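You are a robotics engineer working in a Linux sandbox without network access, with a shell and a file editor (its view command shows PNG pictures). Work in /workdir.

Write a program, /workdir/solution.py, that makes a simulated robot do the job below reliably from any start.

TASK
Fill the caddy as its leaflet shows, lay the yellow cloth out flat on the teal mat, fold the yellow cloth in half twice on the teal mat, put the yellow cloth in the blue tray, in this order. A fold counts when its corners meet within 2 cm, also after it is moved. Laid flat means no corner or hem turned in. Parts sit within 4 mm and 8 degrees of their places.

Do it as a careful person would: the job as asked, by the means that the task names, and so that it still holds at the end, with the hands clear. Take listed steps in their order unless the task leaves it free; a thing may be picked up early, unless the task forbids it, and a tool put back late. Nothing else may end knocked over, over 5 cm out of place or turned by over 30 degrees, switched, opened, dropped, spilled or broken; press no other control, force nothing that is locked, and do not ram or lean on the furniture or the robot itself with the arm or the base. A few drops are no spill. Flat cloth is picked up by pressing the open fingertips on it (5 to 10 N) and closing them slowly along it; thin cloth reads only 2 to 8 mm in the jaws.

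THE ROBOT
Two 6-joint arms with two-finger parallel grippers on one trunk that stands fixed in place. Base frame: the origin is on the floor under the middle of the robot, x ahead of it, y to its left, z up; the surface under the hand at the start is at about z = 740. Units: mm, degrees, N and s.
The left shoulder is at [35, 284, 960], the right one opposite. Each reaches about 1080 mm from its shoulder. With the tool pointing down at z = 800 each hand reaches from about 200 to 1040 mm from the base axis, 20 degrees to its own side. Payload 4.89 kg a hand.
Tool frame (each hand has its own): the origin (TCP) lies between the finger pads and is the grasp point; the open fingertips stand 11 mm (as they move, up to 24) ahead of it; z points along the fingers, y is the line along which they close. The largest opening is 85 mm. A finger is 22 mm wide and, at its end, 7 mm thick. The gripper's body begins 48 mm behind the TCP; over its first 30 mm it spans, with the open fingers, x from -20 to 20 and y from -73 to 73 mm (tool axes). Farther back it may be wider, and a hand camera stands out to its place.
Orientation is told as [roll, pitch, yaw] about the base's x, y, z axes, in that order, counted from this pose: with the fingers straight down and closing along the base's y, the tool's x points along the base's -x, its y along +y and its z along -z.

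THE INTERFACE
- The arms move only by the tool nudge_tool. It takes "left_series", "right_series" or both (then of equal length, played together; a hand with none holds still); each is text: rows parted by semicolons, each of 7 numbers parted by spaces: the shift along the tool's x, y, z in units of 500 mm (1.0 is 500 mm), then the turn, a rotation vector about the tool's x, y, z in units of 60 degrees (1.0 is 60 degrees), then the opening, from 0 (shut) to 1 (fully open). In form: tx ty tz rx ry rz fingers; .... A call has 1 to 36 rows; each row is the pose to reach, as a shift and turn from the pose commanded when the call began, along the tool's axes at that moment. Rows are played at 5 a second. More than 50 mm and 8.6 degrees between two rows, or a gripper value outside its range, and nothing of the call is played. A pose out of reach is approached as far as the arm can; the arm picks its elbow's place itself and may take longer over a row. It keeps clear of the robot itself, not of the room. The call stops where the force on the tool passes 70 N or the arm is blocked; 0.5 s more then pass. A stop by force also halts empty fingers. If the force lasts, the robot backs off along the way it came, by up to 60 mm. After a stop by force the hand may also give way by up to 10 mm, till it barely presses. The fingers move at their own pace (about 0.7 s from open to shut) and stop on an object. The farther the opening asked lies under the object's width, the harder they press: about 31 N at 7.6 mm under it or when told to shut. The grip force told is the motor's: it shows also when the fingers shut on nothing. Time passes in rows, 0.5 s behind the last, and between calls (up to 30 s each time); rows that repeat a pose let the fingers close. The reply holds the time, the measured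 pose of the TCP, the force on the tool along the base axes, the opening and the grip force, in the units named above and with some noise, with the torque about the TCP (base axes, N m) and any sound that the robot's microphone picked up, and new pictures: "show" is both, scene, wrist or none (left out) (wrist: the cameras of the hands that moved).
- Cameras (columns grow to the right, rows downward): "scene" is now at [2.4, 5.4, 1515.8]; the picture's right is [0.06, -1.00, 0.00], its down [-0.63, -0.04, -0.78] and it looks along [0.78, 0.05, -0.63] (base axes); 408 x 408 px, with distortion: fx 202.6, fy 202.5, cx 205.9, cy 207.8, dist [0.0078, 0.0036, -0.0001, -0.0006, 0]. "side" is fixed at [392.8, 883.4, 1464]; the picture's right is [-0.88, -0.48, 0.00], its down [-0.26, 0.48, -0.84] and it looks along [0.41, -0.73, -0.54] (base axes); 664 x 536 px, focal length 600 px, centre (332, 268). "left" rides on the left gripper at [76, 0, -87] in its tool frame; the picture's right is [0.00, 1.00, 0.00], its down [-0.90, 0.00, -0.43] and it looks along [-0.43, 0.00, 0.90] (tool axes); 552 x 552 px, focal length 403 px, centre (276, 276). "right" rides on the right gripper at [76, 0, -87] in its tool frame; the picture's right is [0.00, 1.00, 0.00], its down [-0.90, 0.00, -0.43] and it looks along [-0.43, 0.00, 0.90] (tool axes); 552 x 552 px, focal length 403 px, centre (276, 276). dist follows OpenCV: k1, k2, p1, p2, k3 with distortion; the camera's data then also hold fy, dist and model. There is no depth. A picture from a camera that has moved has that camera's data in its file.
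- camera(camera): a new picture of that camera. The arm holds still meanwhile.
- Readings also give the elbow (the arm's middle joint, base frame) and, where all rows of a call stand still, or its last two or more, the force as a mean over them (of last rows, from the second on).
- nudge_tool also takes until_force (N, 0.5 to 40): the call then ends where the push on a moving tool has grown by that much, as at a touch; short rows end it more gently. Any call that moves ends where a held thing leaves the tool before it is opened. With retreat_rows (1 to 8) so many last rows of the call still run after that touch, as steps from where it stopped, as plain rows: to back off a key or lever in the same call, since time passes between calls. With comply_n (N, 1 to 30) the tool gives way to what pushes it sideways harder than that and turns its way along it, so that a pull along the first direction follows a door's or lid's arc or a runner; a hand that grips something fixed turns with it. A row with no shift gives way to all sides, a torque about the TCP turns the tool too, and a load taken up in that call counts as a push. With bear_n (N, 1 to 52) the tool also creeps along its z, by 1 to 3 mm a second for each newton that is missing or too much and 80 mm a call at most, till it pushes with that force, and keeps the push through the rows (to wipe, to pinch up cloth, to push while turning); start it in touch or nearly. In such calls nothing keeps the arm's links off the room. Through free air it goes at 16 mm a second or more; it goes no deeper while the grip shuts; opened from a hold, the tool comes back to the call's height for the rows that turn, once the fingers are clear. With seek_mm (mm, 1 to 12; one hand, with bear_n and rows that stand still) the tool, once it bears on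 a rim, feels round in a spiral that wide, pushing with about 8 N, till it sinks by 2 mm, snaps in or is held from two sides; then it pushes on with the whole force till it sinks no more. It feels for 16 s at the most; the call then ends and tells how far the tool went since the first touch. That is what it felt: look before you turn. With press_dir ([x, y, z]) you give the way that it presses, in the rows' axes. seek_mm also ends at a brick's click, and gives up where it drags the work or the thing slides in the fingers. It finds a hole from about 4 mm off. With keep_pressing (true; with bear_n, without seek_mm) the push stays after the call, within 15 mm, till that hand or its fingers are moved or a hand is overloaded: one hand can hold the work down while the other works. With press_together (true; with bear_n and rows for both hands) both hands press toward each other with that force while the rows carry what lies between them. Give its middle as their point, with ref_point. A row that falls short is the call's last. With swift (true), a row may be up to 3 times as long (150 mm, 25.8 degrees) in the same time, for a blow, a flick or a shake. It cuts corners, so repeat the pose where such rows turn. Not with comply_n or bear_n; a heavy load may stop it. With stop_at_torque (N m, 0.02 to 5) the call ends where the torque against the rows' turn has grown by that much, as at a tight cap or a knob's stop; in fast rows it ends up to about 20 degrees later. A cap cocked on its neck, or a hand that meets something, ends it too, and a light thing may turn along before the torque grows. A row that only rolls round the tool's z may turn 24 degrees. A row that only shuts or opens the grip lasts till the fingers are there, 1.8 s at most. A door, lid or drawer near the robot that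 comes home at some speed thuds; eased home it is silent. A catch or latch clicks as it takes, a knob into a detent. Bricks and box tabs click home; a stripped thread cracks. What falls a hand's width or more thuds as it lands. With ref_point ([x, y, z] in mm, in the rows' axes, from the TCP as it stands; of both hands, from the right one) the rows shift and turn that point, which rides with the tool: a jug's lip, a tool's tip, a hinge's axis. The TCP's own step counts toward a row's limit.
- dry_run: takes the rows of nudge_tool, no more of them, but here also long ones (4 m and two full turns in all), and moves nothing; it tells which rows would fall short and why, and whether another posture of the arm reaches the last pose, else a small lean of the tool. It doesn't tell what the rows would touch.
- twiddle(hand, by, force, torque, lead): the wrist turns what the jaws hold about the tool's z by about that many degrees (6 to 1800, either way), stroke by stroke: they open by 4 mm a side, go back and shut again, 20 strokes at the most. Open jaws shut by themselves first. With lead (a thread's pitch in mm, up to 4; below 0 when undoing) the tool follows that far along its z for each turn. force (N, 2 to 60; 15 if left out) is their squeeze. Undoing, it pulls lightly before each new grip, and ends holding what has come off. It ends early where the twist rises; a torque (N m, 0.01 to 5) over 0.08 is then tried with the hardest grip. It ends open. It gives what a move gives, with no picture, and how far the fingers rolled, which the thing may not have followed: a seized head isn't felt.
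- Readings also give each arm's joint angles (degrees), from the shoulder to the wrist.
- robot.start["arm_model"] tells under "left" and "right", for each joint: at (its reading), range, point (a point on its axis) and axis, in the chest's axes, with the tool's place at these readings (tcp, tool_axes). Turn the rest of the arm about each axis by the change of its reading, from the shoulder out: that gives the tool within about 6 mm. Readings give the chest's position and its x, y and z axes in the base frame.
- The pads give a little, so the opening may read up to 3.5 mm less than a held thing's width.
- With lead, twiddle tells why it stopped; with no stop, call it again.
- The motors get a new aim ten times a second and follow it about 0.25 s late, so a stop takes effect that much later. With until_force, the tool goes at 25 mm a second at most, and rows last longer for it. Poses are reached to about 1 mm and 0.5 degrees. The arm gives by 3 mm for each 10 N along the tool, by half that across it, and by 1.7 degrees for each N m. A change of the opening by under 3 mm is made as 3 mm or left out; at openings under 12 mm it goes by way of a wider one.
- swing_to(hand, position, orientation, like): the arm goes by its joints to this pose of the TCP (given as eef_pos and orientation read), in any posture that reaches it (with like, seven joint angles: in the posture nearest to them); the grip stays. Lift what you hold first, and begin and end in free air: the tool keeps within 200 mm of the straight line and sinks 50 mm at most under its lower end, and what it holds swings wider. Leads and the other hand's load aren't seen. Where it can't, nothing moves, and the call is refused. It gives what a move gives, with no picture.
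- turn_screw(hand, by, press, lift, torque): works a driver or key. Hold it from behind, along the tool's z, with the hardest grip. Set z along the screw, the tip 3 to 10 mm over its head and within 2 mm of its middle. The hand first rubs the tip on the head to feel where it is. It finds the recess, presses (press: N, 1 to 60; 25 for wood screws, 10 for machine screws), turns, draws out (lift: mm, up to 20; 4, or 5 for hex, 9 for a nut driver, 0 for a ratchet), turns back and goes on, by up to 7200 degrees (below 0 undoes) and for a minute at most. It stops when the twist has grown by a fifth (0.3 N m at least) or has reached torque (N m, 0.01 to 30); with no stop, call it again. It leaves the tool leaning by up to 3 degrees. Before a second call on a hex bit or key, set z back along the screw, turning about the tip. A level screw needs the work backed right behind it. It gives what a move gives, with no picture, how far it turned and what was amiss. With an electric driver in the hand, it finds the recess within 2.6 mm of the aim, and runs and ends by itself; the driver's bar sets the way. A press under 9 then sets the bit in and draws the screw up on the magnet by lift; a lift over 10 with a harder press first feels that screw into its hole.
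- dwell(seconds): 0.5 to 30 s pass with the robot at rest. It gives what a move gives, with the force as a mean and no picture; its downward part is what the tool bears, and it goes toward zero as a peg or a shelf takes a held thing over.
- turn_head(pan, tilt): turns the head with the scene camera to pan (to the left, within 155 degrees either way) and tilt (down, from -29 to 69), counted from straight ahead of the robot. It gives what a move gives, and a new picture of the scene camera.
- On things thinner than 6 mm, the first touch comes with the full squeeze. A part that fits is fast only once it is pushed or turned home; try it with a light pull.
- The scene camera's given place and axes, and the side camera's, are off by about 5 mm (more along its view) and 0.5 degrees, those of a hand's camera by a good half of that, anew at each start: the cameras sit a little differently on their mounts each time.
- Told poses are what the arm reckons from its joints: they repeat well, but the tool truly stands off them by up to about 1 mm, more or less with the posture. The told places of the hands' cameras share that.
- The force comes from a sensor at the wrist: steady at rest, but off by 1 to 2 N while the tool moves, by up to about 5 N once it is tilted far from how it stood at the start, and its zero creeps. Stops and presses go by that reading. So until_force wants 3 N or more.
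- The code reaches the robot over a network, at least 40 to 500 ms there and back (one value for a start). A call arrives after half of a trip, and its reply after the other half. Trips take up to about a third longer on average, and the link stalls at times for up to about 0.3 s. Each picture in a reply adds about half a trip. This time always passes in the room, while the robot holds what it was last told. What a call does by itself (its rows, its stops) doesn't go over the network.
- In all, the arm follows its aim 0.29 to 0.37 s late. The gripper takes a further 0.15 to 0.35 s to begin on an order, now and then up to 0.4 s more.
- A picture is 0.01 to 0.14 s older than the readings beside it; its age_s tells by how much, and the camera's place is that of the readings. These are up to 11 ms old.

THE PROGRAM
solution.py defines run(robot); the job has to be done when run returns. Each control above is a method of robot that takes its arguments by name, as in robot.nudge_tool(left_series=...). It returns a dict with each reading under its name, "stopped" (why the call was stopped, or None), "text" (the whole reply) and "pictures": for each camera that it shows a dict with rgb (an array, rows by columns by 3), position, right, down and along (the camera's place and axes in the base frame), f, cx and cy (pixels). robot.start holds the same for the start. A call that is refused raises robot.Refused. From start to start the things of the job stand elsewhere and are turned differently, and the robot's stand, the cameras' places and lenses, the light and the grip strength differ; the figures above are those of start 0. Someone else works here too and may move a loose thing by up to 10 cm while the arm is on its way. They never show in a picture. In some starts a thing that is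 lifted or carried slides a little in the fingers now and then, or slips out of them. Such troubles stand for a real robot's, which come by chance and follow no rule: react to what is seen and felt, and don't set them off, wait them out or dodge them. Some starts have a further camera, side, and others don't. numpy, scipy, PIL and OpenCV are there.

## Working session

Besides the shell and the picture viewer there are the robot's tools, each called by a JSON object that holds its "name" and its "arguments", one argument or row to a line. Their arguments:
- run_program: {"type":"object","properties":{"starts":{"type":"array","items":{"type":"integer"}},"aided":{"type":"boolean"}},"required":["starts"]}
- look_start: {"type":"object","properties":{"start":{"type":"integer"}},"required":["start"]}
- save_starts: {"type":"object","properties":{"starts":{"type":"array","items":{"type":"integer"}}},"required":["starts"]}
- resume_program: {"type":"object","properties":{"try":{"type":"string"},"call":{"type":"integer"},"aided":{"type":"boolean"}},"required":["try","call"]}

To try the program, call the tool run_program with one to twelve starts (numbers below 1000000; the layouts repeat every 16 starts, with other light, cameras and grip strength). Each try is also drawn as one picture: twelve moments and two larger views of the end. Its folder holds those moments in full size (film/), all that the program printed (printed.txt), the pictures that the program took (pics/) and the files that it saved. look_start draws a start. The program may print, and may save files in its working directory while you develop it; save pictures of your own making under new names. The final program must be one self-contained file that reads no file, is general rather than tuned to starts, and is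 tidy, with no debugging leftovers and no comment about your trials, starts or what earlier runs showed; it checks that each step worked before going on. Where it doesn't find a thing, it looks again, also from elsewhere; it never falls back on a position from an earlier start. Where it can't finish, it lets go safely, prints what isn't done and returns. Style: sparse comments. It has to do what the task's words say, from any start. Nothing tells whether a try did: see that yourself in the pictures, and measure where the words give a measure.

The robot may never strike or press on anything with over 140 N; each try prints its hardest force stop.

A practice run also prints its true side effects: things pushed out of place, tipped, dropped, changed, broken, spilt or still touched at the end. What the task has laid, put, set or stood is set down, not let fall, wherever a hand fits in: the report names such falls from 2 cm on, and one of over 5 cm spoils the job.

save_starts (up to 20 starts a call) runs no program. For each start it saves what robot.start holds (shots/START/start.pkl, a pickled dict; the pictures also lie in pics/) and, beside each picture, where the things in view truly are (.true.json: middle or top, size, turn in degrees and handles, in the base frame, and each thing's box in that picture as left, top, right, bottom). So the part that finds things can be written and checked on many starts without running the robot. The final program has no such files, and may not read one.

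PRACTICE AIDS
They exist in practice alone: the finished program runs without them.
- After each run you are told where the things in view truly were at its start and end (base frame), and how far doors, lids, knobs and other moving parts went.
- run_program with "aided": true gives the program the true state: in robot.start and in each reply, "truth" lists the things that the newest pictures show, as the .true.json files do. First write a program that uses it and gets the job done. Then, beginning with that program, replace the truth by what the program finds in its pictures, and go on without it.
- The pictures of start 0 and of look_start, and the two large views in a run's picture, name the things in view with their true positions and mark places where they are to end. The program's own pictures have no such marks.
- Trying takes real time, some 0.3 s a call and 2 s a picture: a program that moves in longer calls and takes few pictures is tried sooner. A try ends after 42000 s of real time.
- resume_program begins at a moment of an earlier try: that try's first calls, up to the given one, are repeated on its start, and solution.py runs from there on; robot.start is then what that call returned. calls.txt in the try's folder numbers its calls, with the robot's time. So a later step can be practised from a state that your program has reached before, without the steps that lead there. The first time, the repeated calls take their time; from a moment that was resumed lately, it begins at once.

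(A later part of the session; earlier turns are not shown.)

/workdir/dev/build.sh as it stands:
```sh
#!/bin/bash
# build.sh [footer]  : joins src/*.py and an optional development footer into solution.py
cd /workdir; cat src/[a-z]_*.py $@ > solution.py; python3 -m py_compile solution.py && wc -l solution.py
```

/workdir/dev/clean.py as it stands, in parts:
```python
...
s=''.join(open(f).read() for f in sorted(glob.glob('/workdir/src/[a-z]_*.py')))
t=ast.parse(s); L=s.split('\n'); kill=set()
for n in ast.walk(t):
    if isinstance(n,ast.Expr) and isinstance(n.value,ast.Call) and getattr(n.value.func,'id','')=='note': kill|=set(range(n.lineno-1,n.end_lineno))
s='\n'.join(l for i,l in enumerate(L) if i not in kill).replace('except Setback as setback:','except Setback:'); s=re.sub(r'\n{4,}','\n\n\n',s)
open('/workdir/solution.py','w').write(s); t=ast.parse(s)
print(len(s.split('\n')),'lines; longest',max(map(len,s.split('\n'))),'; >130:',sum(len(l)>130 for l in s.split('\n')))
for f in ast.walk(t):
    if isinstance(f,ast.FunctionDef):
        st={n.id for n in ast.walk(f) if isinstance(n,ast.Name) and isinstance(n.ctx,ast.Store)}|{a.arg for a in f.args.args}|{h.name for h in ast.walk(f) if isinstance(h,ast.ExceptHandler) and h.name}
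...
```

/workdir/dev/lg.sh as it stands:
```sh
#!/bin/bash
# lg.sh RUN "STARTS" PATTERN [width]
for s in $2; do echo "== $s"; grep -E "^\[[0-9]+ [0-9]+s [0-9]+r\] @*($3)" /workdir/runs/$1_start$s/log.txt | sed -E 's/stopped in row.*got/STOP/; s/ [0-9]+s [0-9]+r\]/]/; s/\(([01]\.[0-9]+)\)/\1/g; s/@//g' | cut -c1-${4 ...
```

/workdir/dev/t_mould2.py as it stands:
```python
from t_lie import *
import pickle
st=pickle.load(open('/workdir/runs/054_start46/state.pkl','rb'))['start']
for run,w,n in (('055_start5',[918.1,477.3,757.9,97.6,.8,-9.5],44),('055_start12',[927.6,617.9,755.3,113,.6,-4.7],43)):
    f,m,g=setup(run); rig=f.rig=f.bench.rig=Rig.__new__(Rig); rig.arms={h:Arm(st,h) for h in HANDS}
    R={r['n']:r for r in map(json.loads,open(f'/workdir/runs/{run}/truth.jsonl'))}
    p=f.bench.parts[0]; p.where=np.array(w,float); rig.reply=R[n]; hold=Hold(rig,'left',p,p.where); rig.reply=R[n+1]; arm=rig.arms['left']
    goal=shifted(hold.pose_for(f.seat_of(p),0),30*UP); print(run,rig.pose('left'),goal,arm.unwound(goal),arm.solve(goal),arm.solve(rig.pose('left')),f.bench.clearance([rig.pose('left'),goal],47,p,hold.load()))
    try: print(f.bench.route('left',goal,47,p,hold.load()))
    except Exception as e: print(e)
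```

```bash
cd /workdir && python3 - <<'E'
s=open('dev/clean.py').read()
s=s.replace(""".replace('except Setback as setback:','except Setback:'); s=re.sub""","""
L=s.split('\\n')
for n in ast.walk(ast.parse(s)):
    if isinstance(n,ast.ExceptHandler) and n.name and not any(isinstance(m,ast.Name) and m.id==n.name for m in ast.walk(n)):
        L[n.lineno-1]=L[n.lineno-1].replace(' as '+n.name,'')
s='\\n'.join(L); s=re.sub""")
open('dev/clean.py','w').write(s)
E
python3 dev/clean.py; grep -n "except " solution.py; cd dev && python3 t_mould2.py 2>&1 | cut -c1-300 | tail -8; python3 mock.py 0,6,11 2>&1 | cut -c1-400 | tail -20; cat f_all.py f_common.py
```

```text
2071 lines; longest 128 ; >130: 0
never used: set() False
577:            except self.robot.Refused as refusal:
1667:            except Setback:
1923:            except Setback as setback:
1965:            except Setback:
2061:    except Exception as trouble:
055_start5 [918.1 480.4 814.1  97.6  -8.9   0.2] [943.7 536.7 813.6 105.4  -8.2   9.8] [943.7 536.7 813.6 105.4  -8.2   9.8] (np.float64(-10.393483925535861), np.float64(85.78560121815899)) (np.float64(61.73263791740203), np.float64(81.99076633833675)) [ 4.8 11. ]
no free way for the left hand
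055_start12 [927.6 617.7 810.  -67.    0.4  -0.1] [934.7 621.2 811.5 -67.   -0.9  -4.6] [934.7 621.2 811.5 -67.   -0.9  -4.6] (np.float64(3.0111661261856852), np.float64(-88.28115656929161)) (np.float64(31.660407273434885), np.float64(-88.60330591819816)) [10.3 11. ]
no free way for the left hand
slide [-48.   0.] 0; slide [-64.   0.] 0; slide [-60.   0.] 0; see 90 238; slide [-91.  -0.] 0; see 114 299; slide [-30.  12.] 90; see 139 366; slide [0. 0.] 180; slide [-92.   0.] 0; slide [-8. -0.] 0; 
start 0 0.0 ok 191 507 7
    hands y_flat:307/take_hem:231/slide_hem:182/slide_to:189/slide:130 28
    hands flat:307/take_hem:213/hem_at_edge:194/watch_edge:84/watch:78 28
    hands fold:347/take_hem:213/hem_at_edge:194/watch_edge:84/watch:78 34
    roomright put_away:408/slip_out:204 7
slide [-48.   0.] 0; slide [-64.   0.] 0; slide [-60.   0.] 0; see 89 239; slide [-91.  -0.] 0; see 113 300; slide [-30. -13.] -90; see 138 367; slide [0. 0.] 180; slide [-92.   0.] 0; slide [-8. -0.] 0; 
start 6 200.0 ok 190 508 7
    hands y_flat:307/take_hem:231/slide_hem:182/slide_to:189/slide:130 28
    hands flat:307/take_hem:213/hem_at_edge:194/watch_edge:84/watch:78 28
    hands fold:347/take_hem:213/hem_at_edge:194/watch_edge:84/watch:78 34
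    roomright put_away:408/slip_out:204 7
slide [-48.   0.] 0; slide [-64.   0.] 0; slide [-60.   0.] 0; see 90 240; slide [-91.  -0.] 0; see 114 301; slide [-30.  12.] 90; see 139 369; slide [0. 0.] 180; slide [-92.   0.] 0; slide [-8. -0.] 0; 
start 11 -200.0 ok 191 509 6
    hands y_flat:307/take_hem:231/slide_hem:182/slide_to:189/slide:130 28
    hands flat:307/take_hem:213/hem_at_edge:194/watch_edge:84/watch:78 28
    hands fold:347/take_hem:213/hem_at_edge:194/watch_edge:84/watch:78 34
    roomleft fold_again:389/fold:369/sweep:175 6
    roomright put_away:408/slip_out:204 7
_run, _Bench, _fill, _let = run, Bench.__init__, Filler.run, Filler.let_go
def _filled(self, views):
    b = self.bench; note(b.rig.mounts, b.mat, b.caddy, b.tray, b.edge)
    _fill(self, views); save_state(b); note("FILLED")
def _let_go(self):
    note(_tb.format_exc()); _let(self)
Filler.run, Filler.let_go = _filled, _let_go
def run(robot):
    _STATE["cap"] = CAP
    try:
        _run(Spy(robot)); note("DONE")
    except Late:
        note("LATE")
    except Exception:
        note(_tb.format_exc()); print(_tb.format_exc()[-200:])
CAP = 30000

# ---- development only
import json as _json, traceback as _tb, time as _time, pickle as _pk, re as _re
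_LOG = open("log.txt", "w")
_STATE = {"n": 0, "truth": None, "clock": 0, "robot": None, "side": False}
_T0 = _time.time()
np.set_printoptions(suppress=True, linewidth=400, precision=1)
def true(name):
    return next((t for t in _STATE["truth"] or [] if t["name"] == name), None)
def cloth_truth():
    t = true("yellow cloth")
    if not t: return "?"
    c = np.array(t["own_corners"]); d = lambda i, j: round(norm(c[i] - c[j])); m = _STATE.get("mat", np.zeros(6))
    own = np.c_[own_axes(c, m), c[:, 2] - m[2]].round().astype(int)
    return "T " + " ".join(",".join(map(str, p)) for p in own) + f" o={t['lies_open']} d={d(0, 1)},{d(1, 2)},{d(2, 3)},{d(3, 0)},{d(0, 2)},{d(1, 3)}"
class Late(BaseException): pass
def _draw(show, name):
    m = show.middle; g = np.arange(-230, 230.); mat = _STATE["mat"]
    m = np.clip(m, show.origin + 250, show.origin + 410)
    X, Y = np.meshgrid(m[0] - g, m[1] - g, indexing="ij")
    v = show._views[-1]; im = v.sample(v.rgb, v.project(placed(np.dstack([X, Y, np.full(X.shape, 3.)]), mat))).clip(0, 255).astype(np.uint8)
    px = lambda p: (int(m[1] - p[1] + 230), int(m[0] - p[0] + 230))
    for p, c in zip(show.points[::3], show.cut[::3]): cv2.circle(im, px(p), 0, (255, 0, 255) if c else (0, 0, 0))
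    for c in show.corners: cv2.circle(im, px(c.tip), 7, (255, 0, 0), 1); cv2.putText(im, f"{c.merit:.1f}", px(c.tip + (0, -9)), 0, .5, (255, 0, 0), 1)
    t = true("yellow cloth")
    for k, c in enumerate(t["own_corners"] if t else []):
        c = own_axes(c, mat); cv2.drawMarker(im, px(c), (0, 0, 255), cv2.MARKER_CROSS, 8); cv2.putText(im, str(k), px(c + (0, 18)), 0, .5, (0, 0, 255), 1)
    cv2.imwrite(name, im[..., ::-1], [cv2.IMWRITE_JPEG_QUALITY, 90])
def note(*a, show=None, also=None, eyes=()):
    tag = str(a[0]); extra = ""; n = _STATE["n"]
    if tag.startswith("@@") and _STATE["aided"]:
        for cam in list(eyes) or ["side" if _STATE["side"] else "scene"]:
            rgb = _STATE["robot"].camera(camera=cam)["pictures"][cam]["rgb"]
            cv2.imwrite(f"p_{n:04d}_{cam}.jpg", np.asarray(rgb)[..., ::-1], [cv2.IMWRITE_JPEG_QUALITY, 92])
        extra = cloth_truth()
    elif tag.startswith("@") and not tag.startswith("@@"): extra = cloth_truth()
    line = " ".join(map(str, a))
    if "Traceback" not in line: line = line.replace("\n", " ")
    line = _re.sub(r"np\.float\d+|array|np\.int\d+", "", line); line = _re.sub(r"(\d\.\d\d)\d+", r"\1", line); line = _re.sub(r"(\d)\.(?=[\] ,])", r"\1", line); line = _re.sub(r" +", " ", line).replace("([", "[").replace("])", "]").replace("[ ", "[")
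    print(f"[{n} {_STATE['clock']:.0f}s {_time.time()-_T0:.0f}r]", line, "|", extra, file=_LOG, flush=True)
    if show is not None and show.found: _draw(show, f"o_{n:04d}.jpg")
    if also is not None and also.found: _draw(also, f"o_{n:04d}b.jpg")
    if _time.time() - _T0 > _STATE.get("cap", 1e9) or tag in _STATE.get("until", ()):
        _STATE["cap"] = 1e9; _STATE["until"] = (); raise Late()
_init = Outline.__init__
def _keep(self, bench, views, *a):
    self._views = list(views); _init(self, bench, self._views, *a)
Outline.__init__ = _keep
class Spy:
    def __init__(s, r):
        s._r = r; s.start = r.start; s.Refused = r.Refused; s._t = open("truth.jsonl", "w")
        _STATE.update(truth=r.start.get("truth"), robot=s, side="side" in r.start["pictures"], aided="truth" in r.start)
    def __getattr__(s, name):
        def call(**k):
            r = getattr(s._r, name)(**k); _STATE["n"] += 1
            _STATE["clock"] = r.get("clock", _STATE["clock"])
            rec = {"n": _STATE["n"], "name": name, "opts": {a: b for a, b in k.items() if "series" not in a}, "stopped": r.get("stopped")}
            rec.update({a: b for a, b in r.items() if a.startswith(HANDS) and "joint" not in a and "elbow" not in a})
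            if r.get("pictures"):
                rec["cam"] = {c: np.array(p["position"]).tolist() for c, p in r["pictures"].items()}
                if r.get("truth"): _STATE["truth"] = rec["truth"] = r["truth"]
            rec["say"] = [l for l in r.get("text", "").split("\n") if not l.startswith(("left_", "right_", "chest", "head", "clock", "left joints", "right joints", "taken"))]
            print(_json.dumps(rec, default=float), file=s._t, flush=True)
            return r
        return call
def save_state(bench):
    first = bench.rig.robot.start; _STATE['mat'] = bench.mat
    _pk.dump({"start": {k: first[k] for k in ("arm_model", "chest position")}, "gains": bench.rig.gains, "mounts": bench.rig.mounts, "side": _STATE["side"],
              **{k: getattr(bench, k) for k in ("table", "mat", "caddy", "block", "tray", "edge")}}, open("state.pkl", "wb"))
def resumed(robot, folder, gaps=None):
    """A bench as it stood after the caddy was filled in that run."""
    s = _pk.load(open(f"/workdir/runs/{folder}/state.pkl", "rb"))
    robot.start.setdefault("pictures", {})
    spy = Spy(robot); spy.start = {**robot.start, **s["start"], "pictures": {}}
    bench = Bench(spy); _STATE.update(side=s["side"], aided=True)
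    for k in ("table", "mat", "caddy", "block", "tray", "edge"): setattr(bench, k, s[k])
    bench.rig.gains, bench.rig.mounts = s["gains"], s["mounts"]
    for p in bench.parts:
        w = placed(p.seat, bench.caddy); p.where, p.seated = stand(w, w[2], bench.caddy[3]), True
    for h in HANDS:
        if bench.rig.gap(h) < 13: bench.rig.gaps[h] = 0.0
    save_state(bench)
    return bench
```

```bash
cd /workdir && cat dev/f_slip.py dev/f_fill.py && dev/build.sh dev/f_common.py dev/f_slip.py dev/f_fill.py && wc -l solution.py
```

```text
_carry = Filler.carry; _done = set(); _rng = np.random.default_rng()
def _slip(self, hold, goal):
    bench, rig, part, hand = self.bench, self.rig, hold.part, hold.hand
    if part.name not in _done and part.kind != "rod" and (np.abs(own_axes(goal, bench.caddy)) < (130, 100)).all():
        _done.add(part.name)
        for _ in range(60 if _rng.random() < 0.65 else 0):
            xy = placed([*_rng.uniform((-120, -90), (120, 90)), 0], bench.caddy)[:2]
            end = np.r_[xy, goal[2:]]
            if rig.arms[hand].reaches(end, spare=12) and bench.clearance([end], 75, part, hold.load())[0] > 10:
                path = [rig.pose(hand)] + bench.route(hand, end, 70, part, hold.load())
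                rows = [p for a, b in zip(path, path[1:]) for p in np.linspace(a, b, int(max(norm((b - a)[:3]) / 24, np.abs((b - a)[3:]).sum() / 7.5)) + 2)[1:]]
                rig.play({hand: [(p, rig.gaps[hand] if k < len(rows) - 3 else part.width + 12) for k, p in enumerate(rows)]})
                note("DROPPED", part.name, own_axes(xy, bench.caddy)); return not hold.lost()
    return _carry(self, hold, goal)
Filler.carry = _slip
_find = Filler.find
def _found(self, part):
    try: _find(self, part)
    finally:
        t = next((t for t in _STATE["truth"] if (t["name"].startswith(part.colour) or part.kind == "mould") and part.kind in t["name"] and "block" not in t["name"]), None)
        note("truth", t and (t["centre"], t["tilt"], t["yaw"]))
Filler.find = _found
def run(robot):
    try:
        bench = Bench(Spy(robot))
        views = bench.survey()
        note(bench.rig.mounts, bench.mat, bench.caddy, bench.tray)
        Filler(bench).run(views)
        bench.park("left")
        note("DONE")
    except Exception:
        note(_tb.format_exc()); print(_tb.format_exc()[-300:])
2230 solution.py
2230 solution.py
```

{"name": "run_program", "arguments": {
  "starts": [5,12,10],
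  "aided": true
}}

```text
start 5: the program ran to its end; ended at 522 s after 237 calls; force stops 0; side effects: none; picture: runs/056_start5/film.png
truly, at the start (base frame, mm): pouring caddy middle [894.0, 521.0, 762.0], turned 104.0 degrees; three-well mould middle [755.0, 160.0, 750.0], turned -10.0 degrees; pink silicone cup middle [707.0, 57.0, 773.0], turned -32.0 degrees; pink mica pot middle [969.0, 168.0, 762.0], turned 134.0 degrees; pink stirring rod middle [652.0, 350.0, 800.0], turned -8.0 degrees; white silicone cup middle [799.0, -57.0, 773.0], turned -155.0 degrees; white mica pot middle [705.0, 236.0, 762.0], turned 54.0 degrees; white stirring rod middle [660.0, 406.0, 800.0], turned -8.0 degrees; yellow cloth middle [975.0, -199.0, 758.0], its own corners [[913.0, -185.0, 741.0], [937.0, -309.0, 741.0], [969.0, -299.0, 741.0], [1067.0, -85.0, 741.0]], 31% lying open; teal mat top [820.0, 100.0, 742.0], turned -90.0 degrees; pour tray top [730.0, -235.0, 744.0], turned -90.0 degrees; rod block middle [656.0, 378.0, 757.0], turned -98.0 degrees; blue tray middle [730.0, -235.0, 751.0], turned -90.0 degrees
truly, at the end (base frame, mm): pouring caddy middle [895.0, 521.0, 762.0], turned 105.0 degrees; three-well mould middle [941.0, 533.0, 760.0], turned 104.0 degrees; pink silicone cup middle [874.0, 435.0, 783.0], turned 16.0 degrees; pink mica pot middle [962.0, 450.0, 772.0], turned 108.0 degrees; pink stirring rod middle [852.0, 486.0, 807.0], turned -11.0 degrees; white silicone cup middle [836.0, 587.0, 783.0], turned 4.0 degrees; white mica pot middle [919.0, 616.0, 772.0], turned 174.0 degrees; white stirring rod middle [841.0, 532.0, 807.0], turned 11.0 degrees; yellow cloth middle [975.0, -199.0, 758.0], its own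 corners [[913.0, -185.0, 741.0], [937.0, -309.0, 741.0], [969.0, -299.0, 741.0], [1067.0, -85.0, 741.0]], 31% lying open; teal mat top [820.0, 100.0, 742.0], turned -90.0 degrees; pour tray top [730.0, -235.0, 744.0], turned -90.0 degrees; rod block middle [665.0, 376.0, 757.0], turned -93.0 degrees; blue tray middle [730.0, -235.0, 751.0], turned -90.0 degrees

start 12: the program ran to its end; ended at 426 s after 192 calls; force stops 0; side effects: none; picture: runs/056_start12/film.png
truly, at the start (base frame, mm): pouring caddy middle [889.0, 602.0, 762.0], turned 113.0 degrees; three-well mould middle [864.0, 256.0, 750.0], turned 130.0 degrees; pink silicone cup middle [755.0, 335.0, 773.0], turned -108.0 degrees; pink mica pot middle [757.0, 64.0, 762.0], turned 136.0 degrees; pink stirring rod middle [675.0, 451.0, 800.0], turned -3.0 degrees; white silicone cup middle [638.0, 193.0, 773.0], turned 22.0 degrees; white mica pot middle [764.0, 219.0, 762.0], turned 32.0 degrees; white stirring rod middle [678.0, 507.0, 800.0], turned -3.0 degrees; yellow cloth middle [1006.0, -96.0, 763.0], its own corners [[933.0, -108.0, 741.0], [1002.0, -208.0, 748.0], [972.0, -177.0, 767.0], [1030.0, 46.0, 745.0]], 23% lying open; teal mat top [820.0, 200.0, 742.0], turned -90.0 degrees; pour tray top [730.0, -135.0, 744.0], turned -90.0 degrees; blue tray middle [730.0, -135.0, 751.0], turned -90.0 degrees; rod block middle [676.0, 479.0, 757.0], turned -93.0 degrees
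truly, at the end (base frame, mm): pouring caddy middle [889.0, 602.0, 762.0], turned 113.0 degrees; three-well mould middle [932.0, 621.0, 760.0], turned 113.0 degrees; pink silicone cup middle [881.0, 514.0, 783.0], turned -125.0 degrees; pink mica pot middle [966.0, 542.0, 772.0], turned 125.0 degrees; pink stirring rod middle [852.0, 560.0, 807.0], turned -9.0 degrees; white silicone cup middle [820.0, 657.0, 783.0], turned -9.0 degrees; white mica pot middle [898.0, 699.0, 772.0], turned -129.0 degrees; white stirring rod middle [833.0, 605.0, 807.0], turned -20.0 degrees; yellow cloth middle [1006.0, -96.0, 763.0], its own corners [[933.0, -108.0, 741.0], [1002.0, -208.0, 748.0], [972.0, -177.0, 767.0], [1030.0, 46.0, 745.0]], 23% lying open; teal mat top [820.0, 200.0, 742.0], turned -90.0 degrees; pour tray top [730.0, -135.0, 744.0], turned -90.0 degrees; rod block middle [676.0, 479.0, 757.0], turned -93.0 degrees; blue tray middle [730.0, -135.0, 751.0], turned -90.0 degrees

start 10: the program ran to its end; ended at 301 s after 119 calls; force stops 0; side effects: none; picture: runs/056_start10/film.png
truly, at the start (base frame, mm): pouring caddy middle [911.0, 379.0, 762.0], turned -98.0 degrees; three-well mould middle [624.0, -85.0, 750.0], turned -128.0 degrees; pink silicone cup middle [897.0, -70.0, 773.0], turned -158.0 degrees; pink mica pot middle [830.0, 149.0, 762.0], turned 12.0 degrees; pink stirring rod middle [684.0, 283.0, 800.0], turned 15.0 degrees; white silicone cup middle [740.0, -137.0, 773.0], turned -103.0 degrees; white mica pot middle [758.0, -47.0, 762.0], turned -63.0 degrees; white stirring rod middle [669.0, 338.0, 800.0], turned 15.0 degrees; yellow cloth middle [938.0, -380.0, 765.0], its own corners [[866.0,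 -401.0, 742.0], [942.0, -492.0, 746.0], [889.0, -453.0, 769.0], [926.0, -274.0, 741.0]], 21% lying open; teal mat top [820.0, 0.0, 742.0], turned -90.0 degrees; pour tray top [730.0, -335.0, 744.0], turned -90.0 degrees; rod block middle [676.0, 311.0, 757.0], turned -75.0 degrees; blue tray middle [730.0, -335.0, 751.0], turned -90.0 degrees
truly, at the end (base frame, mm): pouring caddy middle [911.0, 379.0, 762.0], turned -98.0 degrees; three-well mould middle [865.0, 385.0, 760.0], turned -97.0 degrees; pink silicone cup middle [962.0, 451.0, 783.0], turned -85.0 degrees; pink mica pot middle [876.0, 470.0, 772.0], turned 80.0 degrees; pink stirring rod middle [964.0, 396.0, 807.0], turned 155.0 degrees; white silicone cup middle [942.0, 296.0, 783.0], turned -42.0 degrees; white mica pot middle [854.0, 300.0, 772.0], turned 47.0 degrees; white stirring rod middle [958.0, 349.0, 807.0], turned 137.0 degrees; yellow cloth middle [938.0, -380.0, 765.0], its own corners [[866.0, -401.0, 742.0], [942.0, -492.0, 746.0], [889.0, -453.0, 769.0], [926.0, -274.0, 741.0]], 21% lying open; teal mat top [820.0, 0.0, 742.0], turned -90.0 degrees; pour tray top [730.0, -335.0, 744.0], turned -90.0 degrees; rod block middle [676.0, 311.0, 757.0], turned -75.0 degrees; blue tray middle [730.0, -335.0, 751.0], turned -90.0 degrees
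```

```bash
cd /workdir && dev/lg.sh 056 "5 12 10" 'DROPPED|found|truth|LOST|DONE|astray|Trouble' 170; dev/build.sh dev/f_common.py dev/f_all.py
```

```text
== 5
[47] DROPPED white pot [-83.9 -4.9] | 
[47] LOST [918.6 441.6 787 74.3 0 -0.3] | 
[51] astray (0.6, None) | 
[53] found white pot True [971.6 398.7 740.9 301.1] | 
[53] truth [973.0, 398.0, 761.0], 88, 29.0) | 
[57] astray (0.6, None) | 
[57] found white pot True [972.4 397.2 740.8 119.8] | 
[57] truth [973.0, 398.0, 761.0], 88, 29.0) | 
[70] found white pot True [688.7 150.1 742.9 -0.4] | 
[70] truth [689.0, 150.0, 763.0], 88, 90.0) | 
[114] DROPPED white cup [-74.2 67 ] | 
[114] LOST [844.8 432.9 789.2 54.2 0.3 0 ] | 
[118] astray (0.6, None) | 
[120] found white cup True [769.2 441.1 740.9 188.2] | 
[120] truth [768.0, 440.0, 765.0], 84, 99.0) | 
[122] found white cup True [769.1 440.9 740.9 188.2] | 
[122] truth [768.0, 440.0, 765.0], 84, 99.0) | 
[139] found white cup True [690.5 171.5 742.9 182.5] | 
[139] truth [689.0, 171.0, 767.0], 84, 91.0) | 
[174] DROPPED pink cup [-114.4 23.5] | 
[174] LOST [898.4 404.7 787.4 -25.8 -0.3 0.3] | 
[178] astray (0.6, None) | 
[180] found pink cup True [840.6 316.4 740.9 208.2] | 
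[180] truth [841.0, 316.0, 765.0], 84, -69.0) | 
[182] found pink cup True [841.8 317.1 740.9 208.1] | 
[182] truth [841.0, 316.0, 765.0], 84, -69.0) | 
[237] DONE | 
== 12
[34] DROPPED purple mould [-54.9 -19.9] | 
[34] LOST [928.9 560.1 781.5 112.9 -0.3 0.2] | 
[38] astray (0.83, [924 , 532.9, 762.3, 113.7, -0.1, -0.3]) | 
[38] found purple mould False [925 532.9 762.3 114 ] | 
[38] truth [924.0, 532.0, 771.0], 4, 114.0) | 
[58] DROPPED white pot [-91.9 57.3] | 
[58] LOST [872 496.5 785.8 83 -0 -0 ] | 
[62] astray (0.6, None) | 
[64] found white pot False [933.9 440.6 740 0 ] | 
[64] truth [934.0, 441.0, 760.0], 0, 118.0) | 
[99] DROPPED white cup [-90.7 50.1] | 
[99] LOST [877.7 500 786.9 63.1 -0.3 -0.2] | 
[103] astray (0.6, None) | 
[103] found white cup True [893.4 559.8 761.9 45.5] | 
[103] truth [895.0, 561.0, 784.0], 98, -48.0) | 
[107] astray (0.6, None) | 
[107] found white cup True [894.9 561.3 758.1 46.9] | 
[107] truth [895.0, 561.0, 784.0], 98, -48.0) | 
[127] found white cup True [693 69.7 742 179.8] | 
[127] truth [691.0, 69.0, 767.0], 84, 92.0) | 
[192] DONE | 
== 10
[119] DONE | 
2214 solution.py
```

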